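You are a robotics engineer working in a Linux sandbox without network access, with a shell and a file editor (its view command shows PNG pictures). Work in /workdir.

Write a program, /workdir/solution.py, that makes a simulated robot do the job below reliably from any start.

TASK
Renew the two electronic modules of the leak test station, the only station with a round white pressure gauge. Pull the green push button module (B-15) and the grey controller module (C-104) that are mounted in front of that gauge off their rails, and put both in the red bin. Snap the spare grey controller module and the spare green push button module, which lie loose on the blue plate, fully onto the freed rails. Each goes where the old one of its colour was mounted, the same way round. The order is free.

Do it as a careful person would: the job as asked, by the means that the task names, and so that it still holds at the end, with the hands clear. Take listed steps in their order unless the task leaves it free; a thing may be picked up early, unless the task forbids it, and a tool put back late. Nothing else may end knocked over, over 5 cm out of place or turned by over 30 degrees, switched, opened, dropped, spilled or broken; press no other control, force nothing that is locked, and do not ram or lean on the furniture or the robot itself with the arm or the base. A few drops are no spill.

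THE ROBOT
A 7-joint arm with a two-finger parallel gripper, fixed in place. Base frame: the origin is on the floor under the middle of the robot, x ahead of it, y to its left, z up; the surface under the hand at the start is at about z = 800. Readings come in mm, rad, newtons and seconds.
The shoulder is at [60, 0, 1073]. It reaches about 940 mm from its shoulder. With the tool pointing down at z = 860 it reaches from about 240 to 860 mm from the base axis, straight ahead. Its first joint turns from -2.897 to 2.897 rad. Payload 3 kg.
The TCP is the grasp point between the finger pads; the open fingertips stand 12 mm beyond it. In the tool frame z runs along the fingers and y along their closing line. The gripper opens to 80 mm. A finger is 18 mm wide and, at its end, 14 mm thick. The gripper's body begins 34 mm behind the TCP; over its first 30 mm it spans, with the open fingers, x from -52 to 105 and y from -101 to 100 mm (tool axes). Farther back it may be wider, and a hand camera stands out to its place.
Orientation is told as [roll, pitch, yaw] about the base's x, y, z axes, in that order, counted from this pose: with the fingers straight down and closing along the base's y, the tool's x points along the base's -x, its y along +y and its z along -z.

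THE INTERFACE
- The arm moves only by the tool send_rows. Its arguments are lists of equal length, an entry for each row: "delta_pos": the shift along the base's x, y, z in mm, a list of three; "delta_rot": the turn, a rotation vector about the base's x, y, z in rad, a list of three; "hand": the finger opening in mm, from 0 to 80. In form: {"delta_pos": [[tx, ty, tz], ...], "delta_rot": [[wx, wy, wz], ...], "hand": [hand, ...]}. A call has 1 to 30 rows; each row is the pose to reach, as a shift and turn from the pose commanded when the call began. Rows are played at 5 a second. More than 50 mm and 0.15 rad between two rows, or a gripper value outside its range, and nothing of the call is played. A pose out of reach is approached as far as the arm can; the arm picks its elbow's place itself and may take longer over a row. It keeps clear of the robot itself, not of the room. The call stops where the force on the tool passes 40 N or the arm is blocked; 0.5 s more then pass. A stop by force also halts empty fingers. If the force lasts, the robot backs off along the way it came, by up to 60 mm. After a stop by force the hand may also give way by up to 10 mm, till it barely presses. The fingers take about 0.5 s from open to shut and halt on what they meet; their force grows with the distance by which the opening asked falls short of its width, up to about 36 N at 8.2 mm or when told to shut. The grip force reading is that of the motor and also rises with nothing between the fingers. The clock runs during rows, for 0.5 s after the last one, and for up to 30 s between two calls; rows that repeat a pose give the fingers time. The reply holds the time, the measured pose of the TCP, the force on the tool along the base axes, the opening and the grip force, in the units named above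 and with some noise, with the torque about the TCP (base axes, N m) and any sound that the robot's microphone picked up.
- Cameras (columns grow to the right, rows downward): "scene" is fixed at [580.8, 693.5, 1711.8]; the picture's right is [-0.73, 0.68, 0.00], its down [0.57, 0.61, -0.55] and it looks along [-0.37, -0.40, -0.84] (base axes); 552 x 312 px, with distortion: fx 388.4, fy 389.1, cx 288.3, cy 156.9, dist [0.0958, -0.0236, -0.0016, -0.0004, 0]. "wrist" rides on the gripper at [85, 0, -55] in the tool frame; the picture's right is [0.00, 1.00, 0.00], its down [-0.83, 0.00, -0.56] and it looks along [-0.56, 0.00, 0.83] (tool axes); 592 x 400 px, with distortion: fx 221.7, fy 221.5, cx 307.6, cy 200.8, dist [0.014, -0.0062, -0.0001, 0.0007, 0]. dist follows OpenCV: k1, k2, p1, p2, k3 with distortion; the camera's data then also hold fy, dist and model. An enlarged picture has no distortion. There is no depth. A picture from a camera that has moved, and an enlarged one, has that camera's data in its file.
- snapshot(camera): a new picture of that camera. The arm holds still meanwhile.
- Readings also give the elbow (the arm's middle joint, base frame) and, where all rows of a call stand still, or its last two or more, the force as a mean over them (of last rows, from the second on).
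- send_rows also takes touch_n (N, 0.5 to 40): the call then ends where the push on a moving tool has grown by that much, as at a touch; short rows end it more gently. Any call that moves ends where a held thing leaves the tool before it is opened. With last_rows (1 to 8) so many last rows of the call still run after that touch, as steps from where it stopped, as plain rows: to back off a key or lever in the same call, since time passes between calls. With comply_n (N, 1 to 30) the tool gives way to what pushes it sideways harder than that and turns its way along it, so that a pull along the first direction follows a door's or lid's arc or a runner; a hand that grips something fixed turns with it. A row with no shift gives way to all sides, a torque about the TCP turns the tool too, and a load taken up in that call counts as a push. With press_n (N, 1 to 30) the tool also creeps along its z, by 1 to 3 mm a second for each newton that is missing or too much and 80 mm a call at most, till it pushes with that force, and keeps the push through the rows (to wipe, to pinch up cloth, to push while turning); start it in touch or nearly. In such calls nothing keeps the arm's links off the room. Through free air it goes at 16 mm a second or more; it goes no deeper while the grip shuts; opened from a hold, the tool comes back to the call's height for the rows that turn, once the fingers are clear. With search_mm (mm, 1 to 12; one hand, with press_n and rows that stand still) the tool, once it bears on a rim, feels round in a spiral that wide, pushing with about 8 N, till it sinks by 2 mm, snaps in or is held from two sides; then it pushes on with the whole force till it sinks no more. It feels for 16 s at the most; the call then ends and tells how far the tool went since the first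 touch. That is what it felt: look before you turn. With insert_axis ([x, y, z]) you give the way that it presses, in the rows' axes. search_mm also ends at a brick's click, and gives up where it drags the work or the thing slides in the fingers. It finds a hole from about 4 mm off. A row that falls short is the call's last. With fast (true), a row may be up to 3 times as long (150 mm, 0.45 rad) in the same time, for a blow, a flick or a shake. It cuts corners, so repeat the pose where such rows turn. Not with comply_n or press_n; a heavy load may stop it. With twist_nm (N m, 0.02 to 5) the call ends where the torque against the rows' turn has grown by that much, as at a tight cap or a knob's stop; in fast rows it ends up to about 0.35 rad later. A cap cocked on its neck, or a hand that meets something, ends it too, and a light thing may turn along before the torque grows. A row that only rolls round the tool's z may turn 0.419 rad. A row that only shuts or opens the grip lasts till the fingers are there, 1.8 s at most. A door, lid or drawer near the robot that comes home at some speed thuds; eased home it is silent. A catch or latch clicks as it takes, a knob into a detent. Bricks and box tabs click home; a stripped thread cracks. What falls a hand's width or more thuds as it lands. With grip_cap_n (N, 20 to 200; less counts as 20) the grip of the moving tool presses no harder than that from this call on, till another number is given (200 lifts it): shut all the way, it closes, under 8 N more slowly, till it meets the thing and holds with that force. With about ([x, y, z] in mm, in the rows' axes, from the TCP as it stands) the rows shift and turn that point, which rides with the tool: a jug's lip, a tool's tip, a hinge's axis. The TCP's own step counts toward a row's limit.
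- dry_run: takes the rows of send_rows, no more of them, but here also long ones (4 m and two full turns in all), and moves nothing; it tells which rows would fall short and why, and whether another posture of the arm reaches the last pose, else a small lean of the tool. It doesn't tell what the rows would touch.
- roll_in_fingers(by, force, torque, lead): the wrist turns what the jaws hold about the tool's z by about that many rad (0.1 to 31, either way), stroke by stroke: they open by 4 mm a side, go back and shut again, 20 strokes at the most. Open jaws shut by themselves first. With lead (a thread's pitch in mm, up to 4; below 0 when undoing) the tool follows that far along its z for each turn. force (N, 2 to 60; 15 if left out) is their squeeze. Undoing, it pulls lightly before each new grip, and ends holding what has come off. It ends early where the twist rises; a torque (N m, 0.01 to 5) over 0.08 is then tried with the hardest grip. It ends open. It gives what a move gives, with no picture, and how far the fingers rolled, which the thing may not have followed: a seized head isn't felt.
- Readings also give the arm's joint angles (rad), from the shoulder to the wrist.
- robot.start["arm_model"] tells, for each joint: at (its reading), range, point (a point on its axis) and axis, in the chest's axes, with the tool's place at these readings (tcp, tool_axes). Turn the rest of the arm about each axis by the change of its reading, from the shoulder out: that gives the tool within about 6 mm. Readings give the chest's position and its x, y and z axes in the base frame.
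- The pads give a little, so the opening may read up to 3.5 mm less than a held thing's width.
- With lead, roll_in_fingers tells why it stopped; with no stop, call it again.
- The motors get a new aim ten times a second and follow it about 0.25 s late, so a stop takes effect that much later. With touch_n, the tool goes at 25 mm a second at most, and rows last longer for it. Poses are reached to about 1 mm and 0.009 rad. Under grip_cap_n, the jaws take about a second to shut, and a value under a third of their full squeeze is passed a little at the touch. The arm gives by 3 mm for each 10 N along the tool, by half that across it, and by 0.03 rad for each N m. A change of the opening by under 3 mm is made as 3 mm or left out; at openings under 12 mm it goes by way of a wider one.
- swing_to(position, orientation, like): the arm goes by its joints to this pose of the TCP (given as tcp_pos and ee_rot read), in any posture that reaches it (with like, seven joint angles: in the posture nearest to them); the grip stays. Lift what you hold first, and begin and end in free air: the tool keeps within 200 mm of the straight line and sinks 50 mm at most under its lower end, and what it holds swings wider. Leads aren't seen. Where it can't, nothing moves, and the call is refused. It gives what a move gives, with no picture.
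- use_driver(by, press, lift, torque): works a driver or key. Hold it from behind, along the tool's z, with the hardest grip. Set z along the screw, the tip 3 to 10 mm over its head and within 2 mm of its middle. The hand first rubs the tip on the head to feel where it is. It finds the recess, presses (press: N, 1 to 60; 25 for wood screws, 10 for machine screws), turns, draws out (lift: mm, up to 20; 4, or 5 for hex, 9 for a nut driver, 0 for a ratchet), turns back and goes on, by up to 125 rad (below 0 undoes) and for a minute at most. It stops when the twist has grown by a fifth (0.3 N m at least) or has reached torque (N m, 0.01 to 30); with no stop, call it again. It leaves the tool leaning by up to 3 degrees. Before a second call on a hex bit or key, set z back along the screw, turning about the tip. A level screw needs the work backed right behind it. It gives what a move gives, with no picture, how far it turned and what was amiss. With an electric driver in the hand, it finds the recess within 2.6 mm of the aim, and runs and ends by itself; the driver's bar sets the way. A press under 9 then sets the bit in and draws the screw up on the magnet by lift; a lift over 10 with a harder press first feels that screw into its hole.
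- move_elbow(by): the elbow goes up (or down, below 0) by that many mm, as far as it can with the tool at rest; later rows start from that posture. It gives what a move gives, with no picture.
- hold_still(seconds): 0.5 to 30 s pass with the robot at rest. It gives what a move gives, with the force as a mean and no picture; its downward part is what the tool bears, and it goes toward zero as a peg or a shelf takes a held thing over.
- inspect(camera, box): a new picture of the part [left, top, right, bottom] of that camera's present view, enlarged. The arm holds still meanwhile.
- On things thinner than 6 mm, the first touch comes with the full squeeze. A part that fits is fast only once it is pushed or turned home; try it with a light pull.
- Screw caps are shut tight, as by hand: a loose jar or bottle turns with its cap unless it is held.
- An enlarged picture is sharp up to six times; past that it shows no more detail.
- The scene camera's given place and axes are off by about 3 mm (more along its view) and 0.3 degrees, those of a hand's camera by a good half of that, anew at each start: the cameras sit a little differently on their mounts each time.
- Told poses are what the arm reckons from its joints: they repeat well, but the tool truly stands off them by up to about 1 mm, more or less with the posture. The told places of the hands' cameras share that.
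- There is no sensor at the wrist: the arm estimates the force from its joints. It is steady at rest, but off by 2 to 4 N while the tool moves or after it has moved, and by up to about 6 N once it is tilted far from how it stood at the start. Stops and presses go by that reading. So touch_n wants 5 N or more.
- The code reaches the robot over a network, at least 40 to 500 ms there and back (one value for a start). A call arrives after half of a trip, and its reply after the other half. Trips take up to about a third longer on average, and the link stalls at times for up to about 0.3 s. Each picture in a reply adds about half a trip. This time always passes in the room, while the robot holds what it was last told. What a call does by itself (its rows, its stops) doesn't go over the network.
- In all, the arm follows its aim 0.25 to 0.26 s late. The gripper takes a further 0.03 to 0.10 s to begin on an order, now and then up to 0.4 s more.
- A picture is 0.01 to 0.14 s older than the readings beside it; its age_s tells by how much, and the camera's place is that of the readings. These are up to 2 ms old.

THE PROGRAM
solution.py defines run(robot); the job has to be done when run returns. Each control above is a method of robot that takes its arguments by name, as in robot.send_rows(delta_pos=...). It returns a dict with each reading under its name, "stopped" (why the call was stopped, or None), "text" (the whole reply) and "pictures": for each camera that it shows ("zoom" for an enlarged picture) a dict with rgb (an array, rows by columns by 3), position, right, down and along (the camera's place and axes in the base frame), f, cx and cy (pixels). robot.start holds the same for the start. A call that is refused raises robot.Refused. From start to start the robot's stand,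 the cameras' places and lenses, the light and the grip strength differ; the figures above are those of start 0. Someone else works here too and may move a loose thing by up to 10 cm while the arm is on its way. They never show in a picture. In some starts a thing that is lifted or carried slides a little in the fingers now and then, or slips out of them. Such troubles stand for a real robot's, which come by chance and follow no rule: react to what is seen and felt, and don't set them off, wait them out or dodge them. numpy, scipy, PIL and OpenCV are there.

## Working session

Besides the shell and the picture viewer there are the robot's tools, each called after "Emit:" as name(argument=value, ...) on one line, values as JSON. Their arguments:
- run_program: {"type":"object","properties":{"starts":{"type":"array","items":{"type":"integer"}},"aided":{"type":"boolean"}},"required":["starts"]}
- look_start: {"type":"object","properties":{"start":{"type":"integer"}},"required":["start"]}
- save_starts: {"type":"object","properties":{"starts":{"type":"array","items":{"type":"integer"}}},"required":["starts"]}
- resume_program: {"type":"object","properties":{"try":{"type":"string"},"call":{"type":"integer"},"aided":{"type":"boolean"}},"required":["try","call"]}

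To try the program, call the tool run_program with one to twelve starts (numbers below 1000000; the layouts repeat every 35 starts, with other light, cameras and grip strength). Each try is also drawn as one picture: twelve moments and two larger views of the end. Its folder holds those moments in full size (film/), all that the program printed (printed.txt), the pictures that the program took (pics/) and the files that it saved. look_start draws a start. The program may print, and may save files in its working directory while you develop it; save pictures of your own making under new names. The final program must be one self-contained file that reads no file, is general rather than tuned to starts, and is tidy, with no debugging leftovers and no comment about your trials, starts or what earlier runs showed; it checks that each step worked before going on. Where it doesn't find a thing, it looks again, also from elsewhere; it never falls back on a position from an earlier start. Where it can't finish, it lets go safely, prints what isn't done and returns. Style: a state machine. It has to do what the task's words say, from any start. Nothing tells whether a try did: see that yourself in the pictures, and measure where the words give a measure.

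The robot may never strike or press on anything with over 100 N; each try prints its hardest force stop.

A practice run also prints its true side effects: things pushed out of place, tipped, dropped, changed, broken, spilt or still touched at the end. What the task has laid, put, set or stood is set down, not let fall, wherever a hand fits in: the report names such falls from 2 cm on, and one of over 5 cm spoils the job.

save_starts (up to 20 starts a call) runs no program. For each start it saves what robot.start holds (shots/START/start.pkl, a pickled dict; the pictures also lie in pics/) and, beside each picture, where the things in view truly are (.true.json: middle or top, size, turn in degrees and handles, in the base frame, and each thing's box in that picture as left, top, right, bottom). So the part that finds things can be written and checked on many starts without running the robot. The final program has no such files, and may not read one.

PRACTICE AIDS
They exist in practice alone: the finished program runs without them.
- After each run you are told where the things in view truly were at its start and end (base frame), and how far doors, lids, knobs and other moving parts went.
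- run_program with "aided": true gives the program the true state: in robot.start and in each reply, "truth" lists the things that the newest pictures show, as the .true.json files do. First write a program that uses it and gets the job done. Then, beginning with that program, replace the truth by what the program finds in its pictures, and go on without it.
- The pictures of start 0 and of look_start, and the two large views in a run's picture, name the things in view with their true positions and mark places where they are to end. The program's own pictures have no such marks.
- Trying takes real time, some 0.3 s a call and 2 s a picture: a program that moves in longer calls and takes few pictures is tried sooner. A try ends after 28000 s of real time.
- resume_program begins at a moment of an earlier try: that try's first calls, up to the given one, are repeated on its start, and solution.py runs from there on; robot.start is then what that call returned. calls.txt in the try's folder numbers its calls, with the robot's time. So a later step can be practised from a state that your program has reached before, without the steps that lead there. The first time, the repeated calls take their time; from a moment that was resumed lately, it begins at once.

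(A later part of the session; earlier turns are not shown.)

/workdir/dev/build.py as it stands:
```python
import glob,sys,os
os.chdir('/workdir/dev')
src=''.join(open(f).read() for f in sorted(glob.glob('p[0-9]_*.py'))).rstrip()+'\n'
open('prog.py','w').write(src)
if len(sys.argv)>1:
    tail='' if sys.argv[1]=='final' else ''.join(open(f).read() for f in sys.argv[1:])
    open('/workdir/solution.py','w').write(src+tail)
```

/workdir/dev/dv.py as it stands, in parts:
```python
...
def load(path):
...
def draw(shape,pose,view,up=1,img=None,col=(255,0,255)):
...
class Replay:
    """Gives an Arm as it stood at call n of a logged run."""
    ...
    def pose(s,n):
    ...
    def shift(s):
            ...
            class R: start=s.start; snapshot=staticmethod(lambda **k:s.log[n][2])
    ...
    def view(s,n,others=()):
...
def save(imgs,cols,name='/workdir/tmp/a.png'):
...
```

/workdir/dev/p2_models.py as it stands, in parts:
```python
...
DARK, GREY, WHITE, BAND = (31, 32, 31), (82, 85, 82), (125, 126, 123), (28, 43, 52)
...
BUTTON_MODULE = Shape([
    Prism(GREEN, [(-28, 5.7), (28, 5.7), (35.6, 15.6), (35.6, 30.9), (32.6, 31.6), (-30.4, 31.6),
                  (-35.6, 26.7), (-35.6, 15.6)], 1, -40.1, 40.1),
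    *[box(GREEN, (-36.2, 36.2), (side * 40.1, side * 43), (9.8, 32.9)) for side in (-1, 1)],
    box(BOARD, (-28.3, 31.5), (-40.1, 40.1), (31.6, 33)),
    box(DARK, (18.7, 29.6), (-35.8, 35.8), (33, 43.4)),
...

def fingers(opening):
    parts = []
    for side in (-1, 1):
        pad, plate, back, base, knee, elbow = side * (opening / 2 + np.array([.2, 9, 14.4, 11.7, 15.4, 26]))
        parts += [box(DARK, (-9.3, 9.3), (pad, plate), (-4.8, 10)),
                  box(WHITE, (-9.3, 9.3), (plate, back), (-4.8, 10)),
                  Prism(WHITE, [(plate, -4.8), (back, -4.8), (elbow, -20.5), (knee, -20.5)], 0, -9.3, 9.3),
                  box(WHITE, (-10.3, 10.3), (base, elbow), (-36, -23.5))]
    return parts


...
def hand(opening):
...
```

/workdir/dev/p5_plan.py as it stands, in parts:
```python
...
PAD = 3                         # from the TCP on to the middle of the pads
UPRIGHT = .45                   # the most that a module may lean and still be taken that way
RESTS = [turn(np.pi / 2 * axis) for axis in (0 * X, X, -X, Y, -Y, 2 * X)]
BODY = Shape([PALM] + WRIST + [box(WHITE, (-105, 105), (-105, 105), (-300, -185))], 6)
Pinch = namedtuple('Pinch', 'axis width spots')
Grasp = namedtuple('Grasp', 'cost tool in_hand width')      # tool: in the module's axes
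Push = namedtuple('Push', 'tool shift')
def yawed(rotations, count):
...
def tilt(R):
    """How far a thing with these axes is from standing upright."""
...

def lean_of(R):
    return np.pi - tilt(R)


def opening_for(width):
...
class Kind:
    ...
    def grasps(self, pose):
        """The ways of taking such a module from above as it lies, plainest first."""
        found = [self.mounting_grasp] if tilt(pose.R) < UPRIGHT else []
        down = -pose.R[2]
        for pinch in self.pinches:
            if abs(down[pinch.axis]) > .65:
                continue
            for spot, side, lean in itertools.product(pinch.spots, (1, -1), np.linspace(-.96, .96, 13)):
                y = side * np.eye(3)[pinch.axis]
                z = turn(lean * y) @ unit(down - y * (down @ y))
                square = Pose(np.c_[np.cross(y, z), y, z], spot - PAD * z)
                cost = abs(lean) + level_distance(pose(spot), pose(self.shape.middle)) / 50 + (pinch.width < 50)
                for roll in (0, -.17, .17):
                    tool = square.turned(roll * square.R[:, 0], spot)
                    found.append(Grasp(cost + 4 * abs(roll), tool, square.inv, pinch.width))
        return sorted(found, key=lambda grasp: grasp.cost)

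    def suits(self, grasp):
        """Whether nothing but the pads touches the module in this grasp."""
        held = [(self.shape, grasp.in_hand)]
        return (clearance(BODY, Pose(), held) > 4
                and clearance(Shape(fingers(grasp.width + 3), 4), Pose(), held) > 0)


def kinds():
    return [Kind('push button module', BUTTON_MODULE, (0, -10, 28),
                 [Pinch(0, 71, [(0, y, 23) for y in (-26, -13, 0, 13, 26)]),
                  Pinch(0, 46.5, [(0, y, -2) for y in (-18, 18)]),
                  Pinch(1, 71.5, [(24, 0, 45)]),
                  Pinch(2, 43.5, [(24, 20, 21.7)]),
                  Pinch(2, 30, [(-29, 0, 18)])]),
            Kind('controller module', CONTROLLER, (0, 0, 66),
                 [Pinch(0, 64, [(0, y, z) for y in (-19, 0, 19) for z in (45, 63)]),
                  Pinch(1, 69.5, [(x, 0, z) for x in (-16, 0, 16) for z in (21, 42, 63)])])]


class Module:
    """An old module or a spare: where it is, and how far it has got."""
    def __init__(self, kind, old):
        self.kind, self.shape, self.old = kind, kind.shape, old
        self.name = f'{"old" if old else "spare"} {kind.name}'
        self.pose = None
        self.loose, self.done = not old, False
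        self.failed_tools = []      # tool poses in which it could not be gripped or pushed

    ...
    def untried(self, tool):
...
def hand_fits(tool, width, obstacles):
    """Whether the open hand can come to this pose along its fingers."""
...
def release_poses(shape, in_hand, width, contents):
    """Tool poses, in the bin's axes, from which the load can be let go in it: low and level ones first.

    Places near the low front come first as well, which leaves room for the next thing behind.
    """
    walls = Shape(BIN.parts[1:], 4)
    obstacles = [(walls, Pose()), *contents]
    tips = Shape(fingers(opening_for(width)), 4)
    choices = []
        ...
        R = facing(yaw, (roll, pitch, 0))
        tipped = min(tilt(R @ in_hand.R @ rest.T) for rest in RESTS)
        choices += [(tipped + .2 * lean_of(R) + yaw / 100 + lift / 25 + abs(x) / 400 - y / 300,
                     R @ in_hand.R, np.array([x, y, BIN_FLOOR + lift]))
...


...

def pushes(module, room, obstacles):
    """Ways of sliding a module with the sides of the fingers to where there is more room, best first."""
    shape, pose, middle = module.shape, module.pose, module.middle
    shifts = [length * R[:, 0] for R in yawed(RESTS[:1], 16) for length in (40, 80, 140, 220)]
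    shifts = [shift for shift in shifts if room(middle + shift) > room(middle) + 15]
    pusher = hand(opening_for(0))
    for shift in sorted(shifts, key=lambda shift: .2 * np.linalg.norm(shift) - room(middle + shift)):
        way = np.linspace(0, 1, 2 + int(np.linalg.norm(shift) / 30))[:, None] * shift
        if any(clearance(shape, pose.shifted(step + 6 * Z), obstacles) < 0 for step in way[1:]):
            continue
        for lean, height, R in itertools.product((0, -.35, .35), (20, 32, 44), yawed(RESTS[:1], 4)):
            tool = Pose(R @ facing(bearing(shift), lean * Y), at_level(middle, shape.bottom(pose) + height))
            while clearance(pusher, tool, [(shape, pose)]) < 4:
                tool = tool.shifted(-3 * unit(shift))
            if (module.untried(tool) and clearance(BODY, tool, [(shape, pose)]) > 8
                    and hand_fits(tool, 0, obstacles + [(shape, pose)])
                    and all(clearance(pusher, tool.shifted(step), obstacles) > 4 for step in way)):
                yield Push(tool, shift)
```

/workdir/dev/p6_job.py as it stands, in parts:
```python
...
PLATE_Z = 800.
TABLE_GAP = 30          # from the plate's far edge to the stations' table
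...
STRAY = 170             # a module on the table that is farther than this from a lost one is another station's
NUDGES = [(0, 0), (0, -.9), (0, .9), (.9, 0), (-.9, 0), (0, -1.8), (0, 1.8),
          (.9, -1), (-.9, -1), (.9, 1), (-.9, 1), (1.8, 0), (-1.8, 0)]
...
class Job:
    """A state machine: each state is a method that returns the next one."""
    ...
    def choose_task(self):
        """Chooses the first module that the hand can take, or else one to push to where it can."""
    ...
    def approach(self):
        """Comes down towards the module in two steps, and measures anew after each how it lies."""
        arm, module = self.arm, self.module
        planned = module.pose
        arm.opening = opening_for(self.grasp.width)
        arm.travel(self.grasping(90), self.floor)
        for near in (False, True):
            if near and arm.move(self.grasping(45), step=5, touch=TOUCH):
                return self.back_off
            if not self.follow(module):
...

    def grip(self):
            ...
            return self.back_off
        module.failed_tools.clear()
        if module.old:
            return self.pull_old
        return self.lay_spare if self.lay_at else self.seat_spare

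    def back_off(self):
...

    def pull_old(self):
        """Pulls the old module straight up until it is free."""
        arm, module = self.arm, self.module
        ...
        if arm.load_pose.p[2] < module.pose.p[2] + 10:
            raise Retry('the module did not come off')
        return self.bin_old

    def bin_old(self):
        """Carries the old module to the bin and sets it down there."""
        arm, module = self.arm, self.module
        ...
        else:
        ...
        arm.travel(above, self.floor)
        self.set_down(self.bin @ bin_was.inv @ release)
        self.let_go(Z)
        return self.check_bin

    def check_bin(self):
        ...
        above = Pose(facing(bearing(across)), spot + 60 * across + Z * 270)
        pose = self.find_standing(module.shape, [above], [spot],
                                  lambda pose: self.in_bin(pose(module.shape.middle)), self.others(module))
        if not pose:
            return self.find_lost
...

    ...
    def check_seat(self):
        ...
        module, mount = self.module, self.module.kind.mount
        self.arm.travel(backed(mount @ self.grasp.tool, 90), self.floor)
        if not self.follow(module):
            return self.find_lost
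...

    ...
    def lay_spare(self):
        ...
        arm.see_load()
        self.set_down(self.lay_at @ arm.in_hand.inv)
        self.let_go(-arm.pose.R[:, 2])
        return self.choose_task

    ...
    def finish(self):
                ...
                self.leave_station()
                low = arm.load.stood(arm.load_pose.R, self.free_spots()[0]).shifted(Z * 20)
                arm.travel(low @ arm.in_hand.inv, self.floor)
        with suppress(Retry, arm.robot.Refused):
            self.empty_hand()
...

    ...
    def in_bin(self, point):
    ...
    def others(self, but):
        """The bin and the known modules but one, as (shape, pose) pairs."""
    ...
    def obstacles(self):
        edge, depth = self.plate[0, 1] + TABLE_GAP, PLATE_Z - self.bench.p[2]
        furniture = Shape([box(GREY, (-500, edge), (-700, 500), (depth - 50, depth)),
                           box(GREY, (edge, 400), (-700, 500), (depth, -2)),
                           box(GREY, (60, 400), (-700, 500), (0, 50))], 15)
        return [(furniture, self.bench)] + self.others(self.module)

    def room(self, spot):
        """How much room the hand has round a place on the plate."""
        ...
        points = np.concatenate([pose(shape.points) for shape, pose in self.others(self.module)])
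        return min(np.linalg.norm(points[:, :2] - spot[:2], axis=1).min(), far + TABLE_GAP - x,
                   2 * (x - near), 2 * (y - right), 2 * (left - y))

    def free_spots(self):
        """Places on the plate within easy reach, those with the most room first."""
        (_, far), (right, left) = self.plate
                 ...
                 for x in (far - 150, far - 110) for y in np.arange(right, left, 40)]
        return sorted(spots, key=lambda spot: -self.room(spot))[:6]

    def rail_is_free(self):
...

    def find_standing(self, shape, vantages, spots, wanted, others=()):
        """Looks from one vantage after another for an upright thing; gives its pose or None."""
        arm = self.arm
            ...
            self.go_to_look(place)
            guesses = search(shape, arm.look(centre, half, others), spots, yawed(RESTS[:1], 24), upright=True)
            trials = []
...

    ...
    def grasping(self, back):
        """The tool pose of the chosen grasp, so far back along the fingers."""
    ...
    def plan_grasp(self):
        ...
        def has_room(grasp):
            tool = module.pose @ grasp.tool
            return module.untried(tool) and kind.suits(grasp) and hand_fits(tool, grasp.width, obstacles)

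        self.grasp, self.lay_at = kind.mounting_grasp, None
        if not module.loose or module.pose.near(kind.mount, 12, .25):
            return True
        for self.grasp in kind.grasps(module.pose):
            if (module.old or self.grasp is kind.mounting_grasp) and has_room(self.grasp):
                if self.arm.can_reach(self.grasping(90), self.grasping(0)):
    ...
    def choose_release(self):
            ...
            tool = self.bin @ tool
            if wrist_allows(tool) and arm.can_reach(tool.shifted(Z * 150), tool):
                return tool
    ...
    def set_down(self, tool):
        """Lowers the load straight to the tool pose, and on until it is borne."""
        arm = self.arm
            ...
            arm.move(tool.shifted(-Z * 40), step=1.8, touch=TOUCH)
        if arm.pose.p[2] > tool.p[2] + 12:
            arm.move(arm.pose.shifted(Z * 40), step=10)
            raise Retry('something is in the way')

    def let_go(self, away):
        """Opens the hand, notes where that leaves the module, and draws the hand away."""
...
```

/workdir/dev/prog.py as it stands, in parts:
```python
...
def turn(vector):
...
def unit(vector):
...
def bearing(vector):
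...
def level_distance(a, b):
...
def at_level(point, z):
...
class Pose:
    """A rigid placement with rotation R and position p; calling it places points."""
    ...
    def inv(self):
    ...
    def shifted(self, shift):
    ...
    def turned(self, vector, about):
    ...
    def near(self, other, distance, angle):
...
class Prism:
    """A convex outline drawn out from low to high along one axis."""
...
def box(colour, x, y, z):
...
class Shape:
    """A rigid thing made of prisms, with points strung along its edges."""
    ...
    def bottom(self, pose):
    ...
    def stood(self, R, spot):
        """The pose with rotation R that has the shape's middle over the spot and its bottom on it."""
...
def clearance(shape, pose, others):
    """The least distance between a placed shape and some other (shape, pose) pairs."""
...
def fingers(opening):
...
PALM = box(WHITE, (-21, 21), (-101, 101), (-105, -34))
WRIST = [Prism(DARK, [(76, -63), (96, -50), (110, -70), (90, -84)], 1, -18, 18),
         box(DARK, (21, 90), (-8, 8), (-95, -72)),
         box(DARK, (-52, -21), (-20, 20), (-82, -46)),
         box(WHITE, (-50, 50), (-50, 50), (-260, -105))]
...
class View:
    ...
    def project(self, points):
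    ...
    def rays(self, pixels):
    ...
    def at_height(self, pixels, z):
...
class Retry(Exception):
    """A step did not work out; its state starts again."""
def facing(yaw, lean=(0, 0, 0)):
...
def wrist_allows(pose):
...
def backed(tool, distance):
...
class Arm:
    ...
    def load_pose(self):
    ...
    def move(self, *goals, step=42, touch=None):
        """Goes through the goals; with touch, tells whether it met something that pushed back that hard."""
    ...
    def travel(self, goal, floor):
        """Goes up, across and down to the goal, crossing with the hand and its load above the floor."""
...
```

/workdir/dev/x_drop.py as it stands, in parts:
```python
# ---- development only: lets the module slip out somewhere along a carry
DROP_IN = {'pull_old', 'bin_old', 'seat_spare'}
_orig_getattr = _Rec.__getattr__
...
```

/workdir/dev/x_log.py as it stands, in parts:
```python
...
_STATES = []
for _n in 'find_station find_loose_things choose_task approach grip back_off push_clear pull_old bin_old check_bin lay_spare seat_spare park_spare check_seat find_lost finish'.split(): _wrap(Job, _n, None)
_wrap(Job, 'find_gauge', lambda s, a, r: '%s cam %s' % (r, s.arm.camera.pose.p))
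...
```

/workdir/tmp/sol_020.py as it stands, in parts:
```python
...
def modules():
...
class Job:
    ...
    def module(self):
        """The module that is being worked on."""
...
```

View /workdir/tmp/a.png

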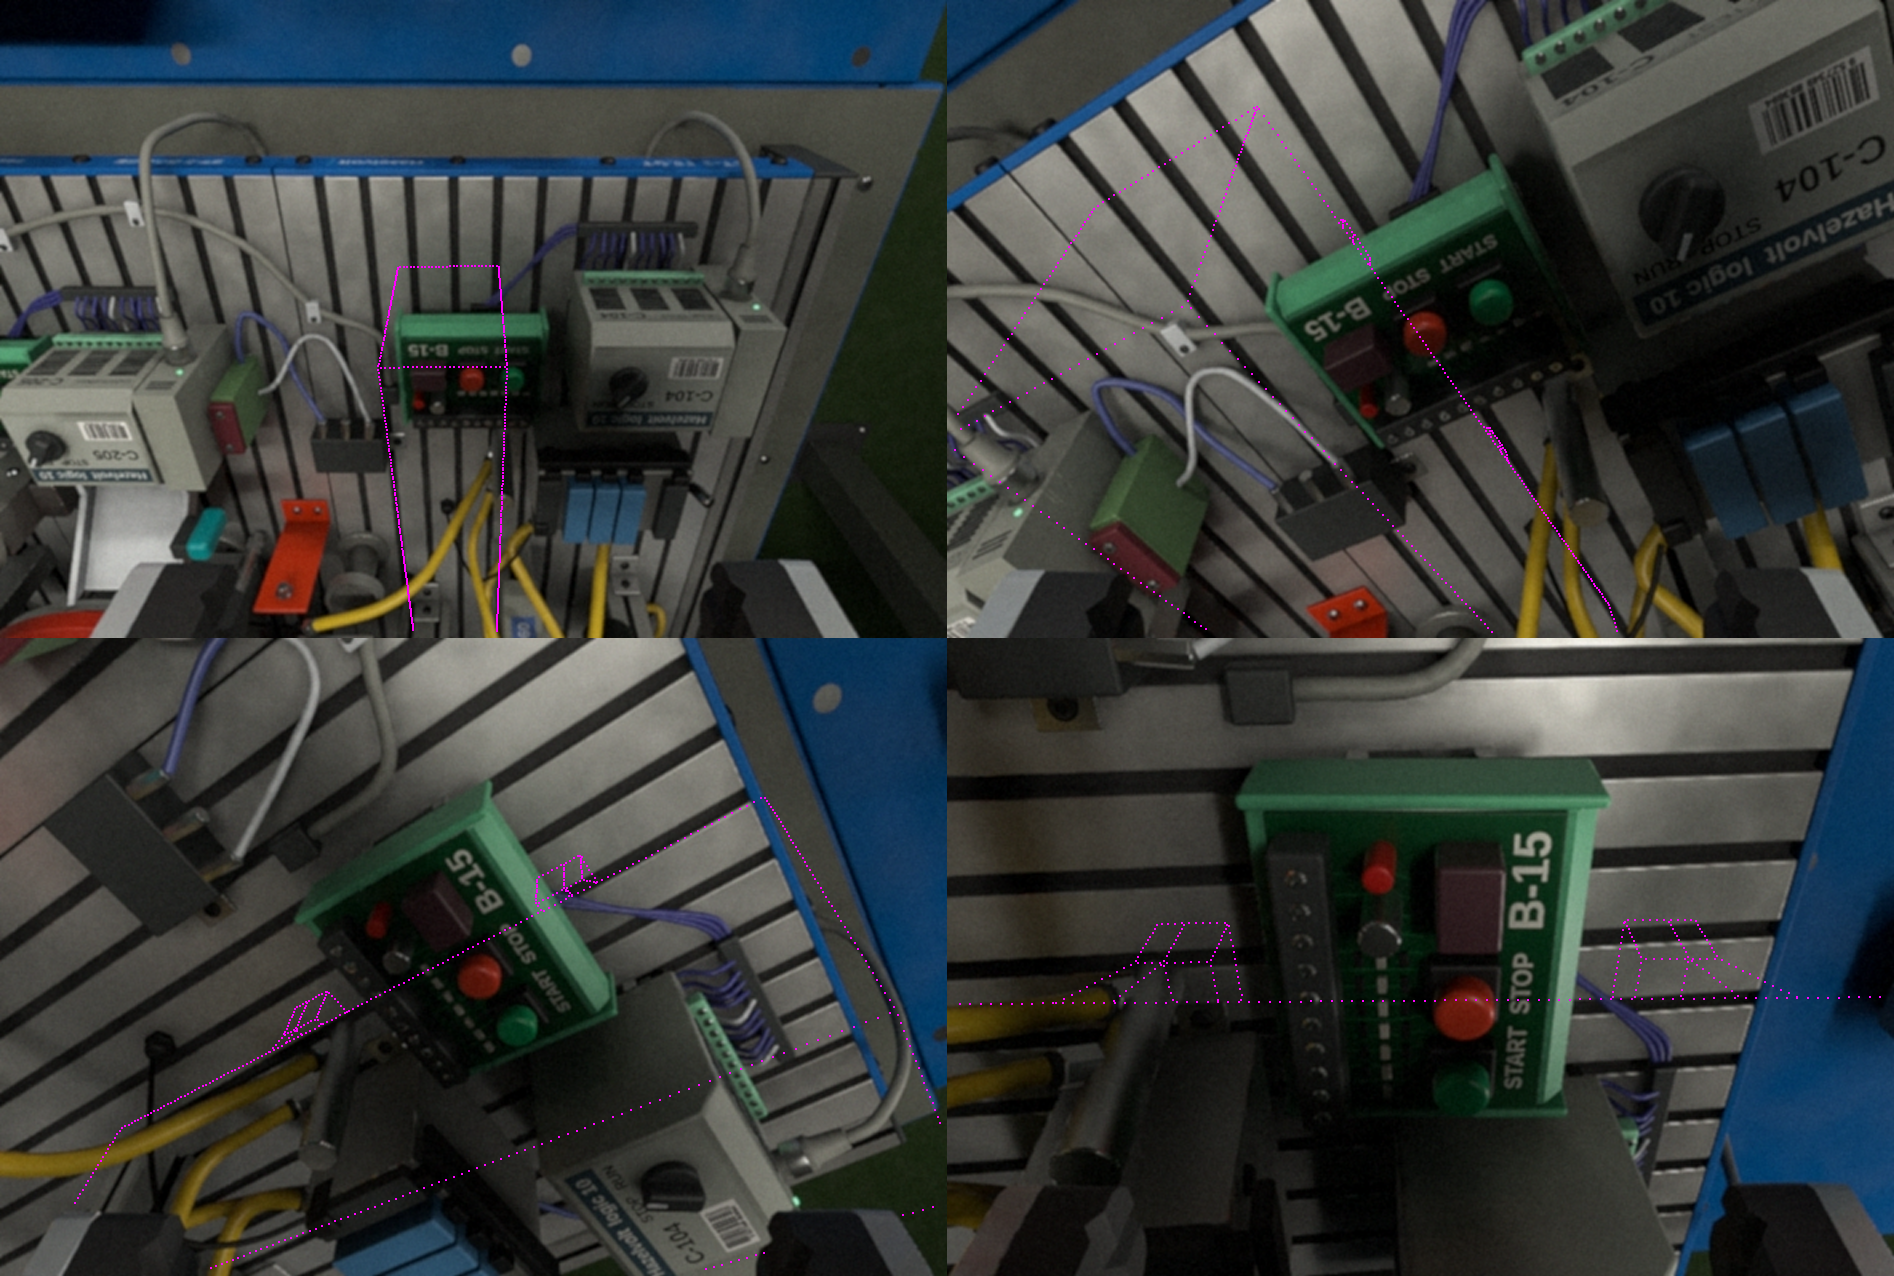

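```bash
cd /workdir/dev && cat > t15.py <<'E'
from dv import *
r=Replay('023_start7')
st=pickle.load(open('/workdir/runs/023_start7/states.pkl','rb'))
bench=Pose(*st[54,'grip']['bench']); W=Pose(p=(681,154,876))@bench.inv
def tri(obs):
    A=np.zeros((3,3));b=np.zeros(3);rs=[]
    for n,(u,v) in obs:
        V=r.view(n); d=unit(V.rays(np.array([u,v])/1.6)); P=np.eye(3)-np.outer(d,d); A+=P; b+=P@V.pose.p; rs.append((P,V.pose.p))
    p=np.linalg.solve(A,b); return p,[round(np.linalg.norm(P@(p-o)),1) for P,o in rs]
for name,obs in dict(post=[(48,(646,512)),(50,(317,517)),(52,(141,525)),(46,(503,500))],postbase=[(48,(615,390)),(50,(340,385)),(52,(205,345))],
   greybox=[(46,(313,473)),(48,(370,558)),(50,(45,185))],greybox2=[(46,(385,470)),(48,(460,507)),(50,(158,297))],green=[(46,(232,450)),(48,(222,590))]).items():
    p,e=tri(obs); print(name,W(p).round(1),e,'tool',r.pose(58).inv(p).round(1))
print(W(r.pose(58).p), (W@r.pose(58)).R.round(3))
for n in (58,73,88,103,118,133,148): print(n,W(r.pose(n).p).round(1), r.log[n][2]['torque'], r.log[n][2]['wrist_force'],r.log[n][2]['time_s']-r.log[n-1][2]['time_s'], r.log[n][2]['stopped'][:200])
E
python3 t15.py
```

```text
post [767.6 127.9 941.1] [np.float64(1.5), np.float64(0.9), np.float64(0.4), np.float64(2.1)] tool [-30.1 -68.6 -18.4]
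postbase [770.5 128.4 867.8] [np.float64(0.9), np.float64(4.1), np.float64(3.4)] tool [-31.5 -78.4  54.3]
greybox [783.9  -1.8 894.7] [np.float64(2.7), np.float64(1.5), np.float64(1.3)] tool [ 99.1 -88.4  27.9]
greybox2 [784.2  47.  889.9] [np.float64(2.0), np.float64(3.5), np.float64(2.5)] tool [ 50.3 -89.5  32.1]
green [744.3 -43.3 921.5] [np.float64(1.4), np.float64(1.4)] tool [140.7 -46.2   5.5]
[697.84900034  97.15208337 929.75889692] [[ 0.007 -0.995 -0.096]
 [-1.    -0.006 -0.013]
 [ 0.012  0.096 -0.995]]
58 [697.8  97.2 929.8] [-0.13, -0.19, 0.06] [-1.0, 0.4, 0.2] 2.1999999999999886 stopped in row 8: the force on the tool changed by as much as was asked; the commanded pose now lies on the row's line, as far along as the tool got
73 [698.6  97.9 933.6] [-0.01, -0.25, 0.13] [-2.2, 0.1, -1.4] 2.0999999999999943 stopped in row 7: the force on the tool changed by as much as was asked; the commanded pose now lies on the row's line, as far along as the tool got
88 [699.   98.  934.7] [0.11, -0.27, 0.14] [-1.9, -2.2, -0.2] 1.8000000000000114 stopped in row 6: the force on the tool changed by as much as was asked; the commanded pose now lies on the row's line, as far along as the tool got
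103 [699.3  97.9 936.7] [-0.08, -0.18, 0.1] [-0.8, -0.6, 0.0] 1.9000000000000057 stopped in row 6: the force on the tool changed by as much as was asked; the commanded pose now lies on the row's line, as far along as the tool got
118 [697.1  97.2 924.6] [0.21, -0.42, 0.05] [-2.9, -2.2, 1.2] 2.3999999999999773 stopped in row 9: the force on the tool changed by as much as was asked; the commanded pose now lies on the row's line, as far along as the tool got
133 [698.1  97.6 931.6] [0.08, -0.19, 0.1] [-2.1, -2.7, -1.1] 2.1999999999999886 stopped in row 7: the force on the tool changed by as much as was asked; the commanded pose now lies on the row's line, as far along as the tool got
148 [699.5  97.9 936.5] [0.06, -0.18, 0.1] [0.2, -1.6, -0.6] 1.8000000000000114 stopped in row 6: the force on the tool passed its limit at 40 N (the readings are from after the stop); the commanded pose is now the measured one
```

```bash
cd /workdir/dev && cat > t16.py <<'E'
from dv import *
r=Replay('023_start7')
st=pickle.load(open('/workdir/runs/023_start7/states.pkl','rb'))
bench=Pose(*st[54,'grip']['bench']); W=Pose(p=(681,154,876))@bench.inv
a=r.view(46); b=r.view(50)
poly=np.array([(315,420),(260,447),(200,480),(130,508),(60,524),(0,527)])/1.6
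poly=np.concatenate([np.linspace(p,q,40) for p,q in zip(poly,poly[1:])])
for uv in [(488,464),(470,500),(450,540),(430,570),(400,597),(360,615)]:
    zs=np.arange(870,1050,.5); P=np.array([a.at_height(np.array(uv)/1.6,z) for z in zs])
    d=np.linalg.norm(b.project(P)[:,None]-poly[None],axis=2).min(1); k=d.argmin()
    print(W(P[k]).round(1),d[k].round(1),r.pose(58).inv(P[k]).round(1))
imgs=[]
T=r.pose(58); H=Shape(fingers(80)+[PALM]+WRIST,2)
for n in (5,7):
    print(r.log[n][0])
    if r.log[n][0] in('inspect','snapshot'): imgs.append(draw(H,T,r.view(n),up=1.6))
save(imgs,2)
print([l[0] for l in r.log[:12]])
E
python3 t16.py
```

```text
[774.6 118.2 896. ] 0.1 [-20.9 -79.8  26. ]
[787.6 105.9 918. ] 0.4 [ -8.3 -90.5   3. ]
[801.4  93.  941. ] 0.1 [   5. -102.  -21.]
[812.4  80.5 956.5] 0.0 [  17.7 -111.3  -37.3]
[818.   62.6 973. ] 0.1 [  35.9 -115.3  -54.1]
[ 778.8   48.5 1014.5] 25.9 [ 50.2 -72.2 -91.4]
inspect
move_elbow
['start', 'send_rows', 'send_rows', 'snapshot', 'snapshot', 'inspect', 'send_rows', 'move_elbow', 'inspect', 'inspect', 'move_elbow', 'inspect']
```

View /workdir/tmp/a.png

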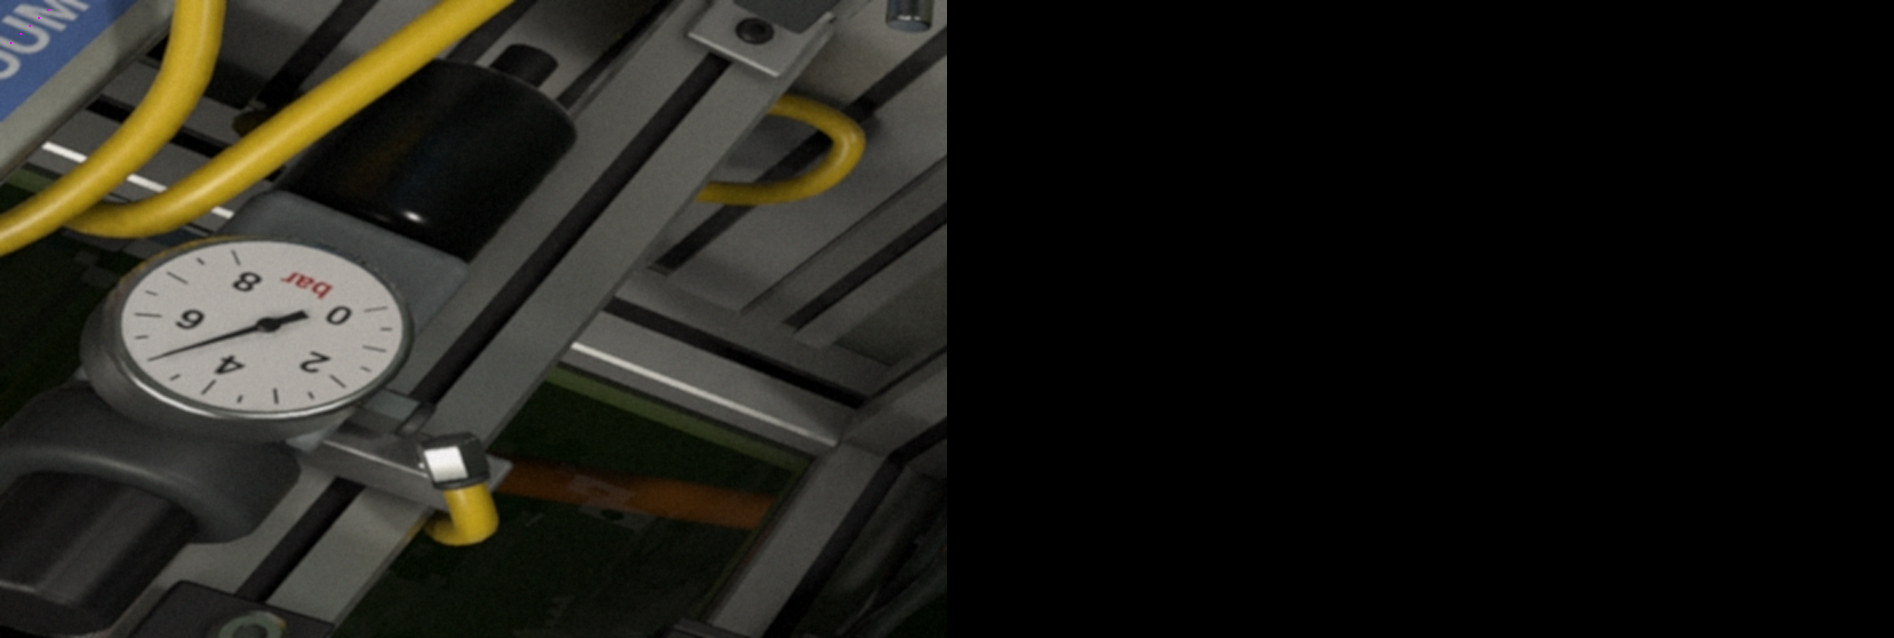

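```bash
cd /workdir && cat > dev/brief.py <<'E'
import sys,glob,re
for d in sorted(glob.glob('/workdir/runs/%s*'%sys.argv[1])):
    print('==',d[14:]); out=[]
    for l in open(d+'/trace.txt'):
        l=re.sub(r' +',' ',l.strip())
        if 'confirm' in l:
            q=float(l.split(' q')[1][:4])
            if q>.52 or not out: continue
        if any(k in l for k in ('DROP','MOVE','examine','plan_push','!!','Error','passed','back_off','park','confirm','choose_release')) or ('plan_grasp' in l and 'mounting' not in l) or ('stopped' in l and "'touch_n': 7" in l and last not in ('bin_old','lay_spare')) or "'touch_n': 14" in l or 'see_load False' in l:
            if 'Dropped' in l and out and 'DROP' in out[-1]: continue
            if out or 'DROP' in l or 'MOVE' in l or '!!' in l or 'back_off' in l: out.append(l[:170].replace('stopped in row','row').replace("{'touch_n': 7} ",'').replace('[ ','['))
        m=re.match(r'#\d+ [\d.]+ ([a-z_]+) \w+$',l)
        if m: last=m.group(1)
    print('\n'.join(out[:int(sys.argv[2]) if len(sys.argv)>2 else 40]))
E
python3 dev/brief.py 023_start2; python3 dev/brief.py 023_start5 60;  python3 dev/brief.py 023_start4 5
```

```text
== 023_start2
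DROP ps [449.5 29.7 943.1]
#75 examine [452.1 32.1 824.3] -> [450.9 34.3 823.8] up[0 0 10] x[10 -1 0] 18s
#120 choose_release [2.9 -36. 75.9][-18.9 6.3 -0. ] 12s
DROP co [463. -138. 1024.3]
#134 examine [416.7 -245.6 835. ] -> [407.7 -240. 838.1] up[-10 0 0] x[0 0 -10] 11s
DROP cs [449.6 180. 904.2]
#158 examine [443.2 177.9 850.9] -> [446.4 179.3 842.5] up[0 0 10] x[10 0 0] 13s
== 023_start5
!! Dropped()
#49 examine [691.4 97.7 907. ] -> [692.7 96.5 905.6] up[0 0 10] x[10 -1 0] 20s
#50 plan_grasp po w72 c0.48 tool [716.5 94.9 929.3] up[0 0 -10] x[-10 1 0] 0s
#64 choose_release [5.4 47.6 72.2][0. 0. -0.] 5s
DROP po [515. -46.8 1002.4]
#79 examine [528.1 24.5 823.5] -> [527.5 24.6 824. ] up[0 0 10] x[10 0 0] 22s
#80 plan_grasp po w72 c0.48 tool [551.5 24.7 847.5] up[0 0 -10] x[-10 0 0] 0s
#94 choose_release [5.3 47.9 72.1][-0. -0. -0.] 8s
DROP ps [489.3 41.5 982.4]
#132 examine [471.3 38.1 816.4] -> [468.9 39.2 824.3] up[0 0 10] x[10 -1 0] 21s
#177 choose_release [2.4 -43.7 76.9][-18.9 6.3 -0. ] 15s
DROP co [548.2 41.4 1022.7]
#190 examine [459.5 84.4 833.8] -> [458.3 88.8 831.3] up[10 0 -1] x[-1 -1 10] 13s
#191 plan_grasp co w70 c0.19 tool [456.9 87.5 853.1] up[-2 0 -10] x[-7 -7 -2] 0s
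#205 choose_release [4. -27.5 78.1][-12.6 6.3 -0. ] 24s
#218 confirm [418.4 -210.1 863.4] up[0 0 10] x[2 -10 0] q0.27 0s
#219 confirm [419.4 -216. 865.1] up[0 0 10] x[-2 10 0] q0.22 0s
#220 confirm [416.6 -207.2 875.3] up[0 0 10] x[10 2 0] q0.27 0s
#221 confirm [416.6 -213. 831.7] up[0 0 10] x[-10 -2 0] q0.21 0s
#233 examine [591.1 -207.2 928.9] -> None 50s
#238 examine [423.4 -210.6 833.8] -> [423.5 -212.7 835.5] up[10 0 -1] x[-1 0 10] 13s
!! Dropped()
#261 examine [448.8 167.4 850.2] -> [452.5 166.4 842.3] up[0 0 10] x[10 2 0] 13s
DROP cs [454.4 167.5 903.5]
#286 examine [452. 166.6 842.2] -> [451.1 166.1 842.3] up[0 0 10] x[10 2 0] 12s
== 023_start4
DROP po [397.3 -131.3 998.8]
#47 examine [397.3 -116. 832.4] -> [399.6 -115.1 827.5] up[0 0 10] x[0 -10 0] 19s
DROP ps [530.2 53.5 981.4]
#71 examine [488.1 58.8 850.5] -> [492.4 56.8 840.9] up[0 -10 0] x[10 0 0] 20s
#72 plan_grasp ps w71 c0.67 tool [492.4 57.2 869.3] up[6 0 -8] x[0 -8 6] lay [397.3 -548.2 824.7] up[0 0 10] x[10 0 0] 3s
```

```bash
cd /workdir/dev && python3 - <<'E'
def sub(path, pairs):
    s=open(path).read()
    for a,b in pairs:
        assert s.count(a)==1,(path,a,s.count(a))
        s=s.replace(a,b)
    open(path,'w').write(s)

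sub('p2_models.py',[('''def fingers(opening):''','''def furniture(edge, depth):
    """What the hand has to keep off, from between the mounts: the plate, the table and the fittings on it."""
    wide = (-1200, 1200)
    return Shape([box(GREY, (-600, edge), wide, (depth - 50, depth)),
                  box(GREY, (edge, 400), wide, (depth, -2)),
                  Prism(GREY, [(77, 0), (135, 96), (400, 96), (400, 0)], 1, *wide),     # air hoses
                  box(GREY, (160, 400), wide, (0, 250)),                                # gauge and test head
                  box(GREY, (50, 400), (-31, 400), (0, 72)),                            # valves
                  box(GREY, (-55, 50), (82, 110), (0, 78)),                             # power unit
                  box(GREY, (60, 400), (-175, -105), (0, 22)),                          # terminal box
                  box(GREY, (-20, 400), (-1200, -175), (0, 90))], 15)                   # next station


def fingers(opening):''')])

sub('p5_plan.py',[('''        found = [self.mounting_grasp] if tilt(pose.R) < UPRIGHT else []
''','''        square = [self.mounting_grasp] if tilt(pose.R) < UPRIGHT else []
'''),
('''                square = Pose(np.c_[np.cross(y, z), y, z], spot - PAD * z)
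''','''                tool = Pose(np.c_[np.cross(y, z), y, z], spot - PAD * z)
'''),
('''                for roll in (0, -.17, .17):
                    tool = square.turned(roll * square.R[:, 0], spot)
                    found.append(Grasp(cost + 4 * abs(roll), tool, square.inv, pinch.width))
''','''                square.append(Grasp(cost, tool, tool.inv, pinch.width))
        found = []
        for cost, tool, in_hand, width in square:
            x, y, z = tool.R.T
            level = np.clip(-np.arctan2(down @ y, down @ z), -.2, .2)
            found += [Grasp(cost + 4 * abs(roll - level), tool.turned(roll * x, tool(PAD * Z)), in_hand, width)
                      for roll in (level, -.18, -.09, .09, .18)]
'''),
('''        """Whether nothing but the pads touches the module in this grasp."""
        held = [(self.shape, grasp.in_hand)]
        return (clearance(BODY, Pose(), held) > 4
                and clearance(Shape(fingers(grasp.width + 3), 4), Pose(), held) > 0)
''','''        """Whether the open fingers pass the module, and nothing but the pads touches it in this grasp."""
        held, tips = [(self.shape, grasp.in_hand)], Shape(fingers(opening_for(grasp.width)), 4)
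        return (clearance(BODY, Pose(), held) > 4
                and clearance(Shape(fingers(grasp.width + 3), 4), Pose(), held) > 0
                and all(clearance(tips, backed(grasp.tool, back), [(self.shape, Pose())]) > 1 for back in (0, 15, 30)))
'''),
('''def lean_of(R):''','''def nearest_rest(R):
    """The way of lying on a face that a thing with these axes is nearest to."""
    return min(RESTS, key=lambda rest: tilt(R @ rest.T))


def lean_of(R):'''),
('''        tipped = min(tilt(R @ in_hand.R @ rest.T) for rest in RESTS)
''','''        tipped = tilt(R @ in_hand.R @ nearest_rest(R @ in_hand.R).T)
'''),
])

sub('p6_job.py',[
('''        module.failed_tools.clear()
        if module.old:
            return self.pull_old
        return self.lay_spare if self.lay_at else self.seat_spare
''','''        module.failed_tools.clear()
        return self.lift
'''),
('''    def pull_old(self):
        """Pulls the old module straight up until it is free."""''','''    def lift(self):
        """Pulls the module slowly straight up until it is free."""'''),
('''            raise Retry('the module did not come off')
        return self.bin_old
''','''            raise Retry('the module did not come off')
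        if module.old:
            return self.bin_old
        return self.lay_spare if self.lay_at else self.seat_spare
'''),
('''        self.set_down(self.bin @ bin_was.inv @ release)
        self.let_go(Z)
''','''        if not self.set_down(self.bin @ bin_was.inv @ release):
            raise Retry('something is in the way')
        self.let_go(Z)
'''),
('''        pose = self.find_standing(module.shape, [above], [spot],
                                  lambda pose: self.in_bin(pose(module.shape.middle)), self.others(module))
''','''        pose = self.find_standing(module.shape, [above], [spot], lambda pose: self.in_bin(pose(module.shape.middle)),
                                  self.others(module), nearest_rest(module.pose.R))
'''),
('''        self.arm.travel(backed(mount @ self.grasp.tool, 90), self.floor)
''','''        self.arm.travel(backed(mount @ module.kind.mounting_grasp.tool, 90), self.floor)
'''),
('''        arm, module = self.arm, self.module
        for spot in self.free_spots():
            self.lay_at = module.shape.stood(module.kind.mount.R, spot)
            if hand_fits(self.lay_at @ arm.in_hand.inv, arm.load_width, self.obstacles()):
                return self.lay_spare
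''','''        arm, module = self.arm, self.module
        for spot in self.free_spots():
            self.lay_at = module.shape.stood((self.lay_at or module.kind.mount).R, spot)
            tool = self.lay_at @ arm.in_hand.inv
            if module.untried(tool) and hand_fits(tool, arm.load_width, self.obstacles()):
                return self.lay_spare
'''),
('''        self.set_down(self.lay_at @ arm.in_hand.inv)
''','''        if not self.set_down(self.lay_at @ arm.in_hand.inv):
            return self.park_spare
'''),
('''                low = arm.load.stood(arm.load_pose.R, self.free_spots()[0]).shifted(Z * 20)
                arm.travel(low @ arm.in_hand.inv, self.floor)
''','''                arm.travel(Pose(arm.pose.R, at_level(self.free_spots()[0], arm.pose.p[2])), self.floor)
'''),
('''        edge, depth = self.plate[0, 1] + TABLE_GAP, PLATE_Z - self.bench.p[2]
        furniture = Shape([box(GREY, (-500, edge), (-700, 500), (depth - 50, depth)),
                           box(GREY, (edge, 400), (-700, 500), (depth, -2)),
                           box(GREY, (60, 400), (-700, 500), (0, 50))], 15)
        return [(furniture, self.bench)] + self.others(self.module)
''','''        fixed = furniture(self.plate[0, 1] + TABLE_GAP, PLATE_Z - self.bench.p[2])
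        return [(fixed, self.bench)] + self.others(self.module)
'''),
('''        """Places on the plate within easy reach, those with the most room first."""''','''        """Places on the plate with room round them, near the station if that can be."""'''),
('''        return sorted(spots, key=lambda spot: -self.room(spot))[:6]
''','''        return sorted(spots, key=lambda spot: .1 * level_distance(spot, self.bench.p) - self.room(spot))[:8]
'''),
('''far + TABLE_GAP - x,
                   2 * (x - near), 2 * (y - right), 2 * (left - y))''','''far + TABLE_GAP - x,
                   2 * (x - near), 2 * (y - right), 2 * (left - y), AMPLE_ROOM)'''),
('''NUDGES = [''','''AMPLE_ROOM = 135
NUDGES = ['''),
('''wanted, others=()):
        """Looks from one vantage after another for an upright thing; gives its pose or None."""''','''wanted, others=(), rest=RESTS[0]):
        """Looks from one vantage after another for a thing that stands on a known face; gives its pose or None."""'''),
('''spots, yawed(RESTS[:1], 24), upright=True)''','''spots, yawed([rest], 24), upright=True)'''),
('''            return module.untried(tool) and kind.suits(grasp) and hand_fits(tool, grasp.width, obstacles)
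''','''            return module.untried(tool) and hand_fits(tool, grasp.width, obstacles) and kind.suits(grasp)
'''),
('''        if not module.loose or module.pose.near(kind.mount, 12, .25):
            return True
''','''        if not module.loose or module.pose.near(kind.mount, 4, .05) and not module.failed_tools:
            return True
'''),
('''(module.old or self.grasp is kind.mounting_grasp) and''','''(module.old or self.grasp.in_hand is kind.mounting_grasp.in_hand) and'''),
('''            if wrist_allows(tool) and arm.can_reach(tool.shifted(Z * 150), tool):''','''            if self.module.untried(tool) and wrist_allows(tool) and arm.can_reach(tool.shifted(Z * 150), tool):'''),
('''        """Lowers the load straight to the tool pose, and on until it is borne."""''','''        """Lowers the load straight to the tool pose, and on until it is borne; tells whether it got there."""'''),
('''        if arm.pose.p[2] > tool.p[2] + 12:
            arm.move(arm.pose.shifted(Z * 40), step=10)
            raise Retry('something is in the way')
''','''        if arm.pose.p[2] < tool.p[2] + 12:
            return True
        self.module.failed_tools.append(tool)
        arm.move(arm.pose.shifted(Z * 40), step=10)
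        return False
'''),
])
sub('p5_plan.py',[("# tool poses in which it could not be gripped or pushed","# tool poses in which it could not be gripped, pushed or set down")])
sub('x_log.py',[('push_clear pull_old','push_clear lift')]); sub('x_drop.py',[("'pull_old'","'lift'")])
E
cat > off.py <<'E'
# offline planning harness: a Job in the frame of start 2 with a dummy arm
from dv import *
class FakeArm:
    load=None
    def can_reach(s,*g): return all(np.linalg.norm(p.p-[60,0,1073])<900 for p in g)
def job(olds=(True,True)):
    j=Job.__new__(Job); j.arm=FakeArm(); j.modules=[Module(k,o) for k in kinds() for o in (True,False)]
    j.bench=Pose(p=(681,154,876)); j.plate=np.array([[296-681,550-681],[-800,377-154]]); j.bin=Pose(p=(425,-180,801))
    for m,p in zip(j.modules,[(692,108,876.2),(450,40,800),(669.7,200,876),(450,180,800)]):
        m.pose=Pose(p=p)
        if m.old: m.kind.mount=m.pose
    j.grasp=j.lay_at=j.push=None
    return j
def pw(P): return '%s z%s y%s'%(P.p.round(0),P.R[:,2].round(2),P.R[:,1].round(2))
def show(j):
    t=time.time()
    try: st=j.choose_task()
    except Stuck as e: print('  STUCK',e,'%.0fs'%(time.time()-t)); return None
    m=j.module
    if st==j.approach: print('  take',m.name,'w',j.grasp.width,'c%.2f'%j.grasp.cost,pw(j.grasping(0)),('lay up%s at %s'%(j.lay_at.R[2].round(1),j.lay_at(m.shape.middle).round(0)) if j.lay_at else ''),'%.0fs'%(time.time()-t))
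    else: print('  push',m.name,pw(j.push.tool),j.push.shift.round(0),'%.0fs'%(time.time()-t))
    return st
E
cat > t17.py <<'E'
from off import *
j=job(); j.module=j.modules[0]; m=j.module; m.loose=True
print('mount clearance', [clearance(hand(80),k.mount@k.mounting_grasp.tool,j.obstacles()[:1]) for k in (m.kind,j.modules[2].kind)])
m.pose=Pose(turn([0,.096,0]),(693.5,107,880)); show(j)
m.pose=Pose(turn([0,-.096,0]),(688,107,880)); show(j)
m.pose=Pose(turn([0,0,.15]),(692,97,881.5)); show(j)
m.pose=BUTTON_MODULE.stood(turn(Z*.36)@turn(Y*np.pi),np.array([505,98,800.])); show(j)
for k in j.modules[1:]: k.done=True; k.pose=k.kind.mount if not k.old else Pose(p=(425,-220,805))
for x in (505,520,535):
  for R in (turn(Y*np.pi),np.eye(3),turn(Y*np.pi/2),turn(X*np.pi/2)):
    m.pose=BUTTON_MODULE.stood(turn(Z*.2)@R,np.array([x,98,800.])); print(x,R[2].round(0),end=''); show(j)
m.pose=BUTTON_MODULE.stood(np.eye(3),np.array([540,-150,800.])); show(j)
E
python3 t17.py
```

```text
mount clearance [np.float64(2.2075488352685326), np.float64(4.6875)]
  take old push button module w 71 c-0.66 [696.  97. 908.] z[ 0.08 -0.   -1.  ] y[-1.    0.   -0.08]  0s
  take old push button module w 71 c-1.00 [686.  97. 908.] z[-0.  0. -1.] y[-1.  0. -0.]  0s
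  take old push button module w 71 c0.68 [692.  96. 907.] z[ 0.04  0.32 -0.95] y[0.99 0.12 0.09]  1s
  take old push button module w 46.5 c1.36 [499. 115. 854.] z[ 0.  0. -1.] y[-0.94 -0.35  0.  ]  2s
505 [-0.  0. -1.]  take old push button module w 46.5 c1.36 [509.  80. 854.] z[ 0.  0. -1.] y[-0.98 -0.2   0.  ]  2s
505 [0. 0. 1.]  take old push button module w 71.5 c0.48 [529. 103. 848.] z[ 0.  0. -1.] y[-0.2   0.98  0.  ]  0s
505 [-1.  0.  0.]  STUCK the old push button module lies where the hand cannot take it 74s
505 [0. 1. 0.]  take old push button module w 71 c0.03 [505. 100. 859.] z[ 0.  0. -1.] y[0.98 0.2  0.  ]  0s
520 [-0.  0. -1.]  take old push button module w 46.5 c1.72 [516. 116. 854.] z[ 0.09  0.02 -1.  ] y[-0.98 -0.2  -0.09]  3s
520 [0. 0. 1.]  take old push button module w 71.5 c0.48 [544. 103. 848.] z[ 0.  0. -1.] y[-0.2   0.98  0.  ]  0s
520 [-1.  0.  0.]  STUCK the old push button module lies where the hand cannot take it 80s
520 [0. 1. 0.]  take old push button module w 71 c0.03 [520. 100. 872.] z[ 0.  0. -1.] y[0.98 0.2  0.  ]  0s
535 [-0.  0. -1.]  STUCK the old push button module lies where the hand cannot take it 84s
535 [0. 0. 1.]  STUCK the old push button module lies where the hand cannot take it 89s
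535 [-1.  0.  0.]  STUCK the old push button module lies where the hand cannot take it 84s
535 [0. 1. 0.]  take old push button module w 43.5 c2.36 [557. 106. 866.] z[ 0.19 -0.14 -0.97] y[ 0.17 -0.97  0.18]  4s
  STUCK the old push button module lies where the hand cannot take it 5s
```

```bash
cd /workdir/dev && cat > ed.py <<'E'
def sub(path, pairs):
    s=open(path).read()
    for a,b in pairs:
        assert s.count(a)==1,(path,a,s.count(a))
        s=s.replace(a,b)
    open(path,'w').write(s)
E
python3 - <<'E'
from ed import sub
s=open('p5_plan.py').read()
i=s.index('def pushes(')
s=s[:i]+'''def pushes(module, room, obstacles):
    """Ways of sliding a module with the sides of the fingers to where there is more room, best first."""
    shape, pose, middle = module.shape, module.pose, module.middle
    itself, tips = [(shape, pose)], Shape(fingers(opening_for(0)), 4)

    def gain(shift):
        return room(middle + shift) - room(middle) - .15 * np.linalg.norm(shift)

    shifts = [max((length * R[:, 0] for length in (40, 80, 140, 220)), key=gain) for R in yawed(RESTS[:1], 16)]
    for shift in sorted((shift for shift in shifts if gain(shift) > 5), key=gain, reverse=True):
        way = np.linspace(0, 1, 2 + int(np.linalg.norm(shift) / 30))[:, None] * shift
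        if any(clearance(shape, pose.shifted(step + 6 * Z), obstacles) < 0 for step in way[1:]):
            continue
        for height, lean, R in itertools.product((22, 34, 46, 56), (0, -.35, .35), yawed(RESTS[:1], 4)):
            tool = Pose(R @ facing(bearing(shift), lean * Y), at_level(middle, shape.bottom(pose) + height))
            if clearance(tips, tool, itself) > -2:
                continue
            while clearance(tips, tool, itself) < 4.5:
                tool = tool.shifted(-3 * unit(shift))
            if (module.untried(tool) and hand_fits(tool, 0, obstacles + itself) and clearance(BODY, tool, itself) > 7
                    and all(hand_fits(tool.shifted(step), 0, obstacles) for step in way[1:])):
                yield Push(tool, shift)


'''
open('p5_plan.py','w').write(s)
sub('p5_plan.py',[('Pinch(2, 30, [(-29, 0, 18)])','Pinch(2, 33, [(-26.5, 0, 16.5)])')])
E
python3 t17.py 2>&1 | tail -13
```

```text
505 [-0.  0. -1.]  take old push button module w 46.5 c1.36 [509.  80. 854.] z[ 0.  0. -1.] y[-0.98 -0.2   0.  ]  2s
505 [0. 0. 1.]  take old push button module w 71.5 c0.48 [529. 103. 848.] z[ 0.  0. -1.] y[-0.2   0.98  0.  ]  0s
505 [-1.  0.  0.]  take old push button module w 33 c1.16 [497.  96. 866.] z[ 0.  0. -1.] y[0.98 0.2  0.  ]  0s
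505 [0. 1. 0.]  take old push button module w 71 c0.03 [505. 100. 859.] z[ 0.  0. -1.] y[0.98 0.2  0.  ]  0s
520 [-0.  0. -1.]  take old push button module w 46.5 c1.72 [516. 116. 854.] z[ 0.09  0.02 -1.  ] y[-0.98 -0.2  -0.09]  3s
520 [0. 0. 1.]  take old push button module w 71.5 c0.48 [544. 103. 848.] z[ 0.  0. -1.] y[-0.2   0.98  0.  ]  0s
520 [-1.  0.  0.]  take old push button module w 33 c1.16 [512.  96. 866.] z[ 0.  0. -1.] y[0.98 0.2  0.  ]  0s
520 [0. 1. 0.]  take old push button module w 71 c0.03 [520. 100. 872.] z[ 0.  0. -1.] y[0.98 0.2  0.  ]  0s
535 [-0.  0. -1.]  STUCK the old push button module lies where the hand cannot take it 14s
535 [0. 0. 1.]  STUCK the old push button module lies where the hand cannot take it 15s
535 [-1.  0.  0.]  take old push button module w 33 c1.16 [527.  96. 866.] z[ 0.  0. -1.] y[0.98 0.2  0.  ]  0s
535 [0. 1. 0.]  take old push button module w 43.5 c2.36 [557. 106. 866.] z[ 0.19 -0.14 -0.97] y[ 0.17 -0.97  0.18]  4s
  STUCK the old push button module lies where the hand cannot take it 5s
```

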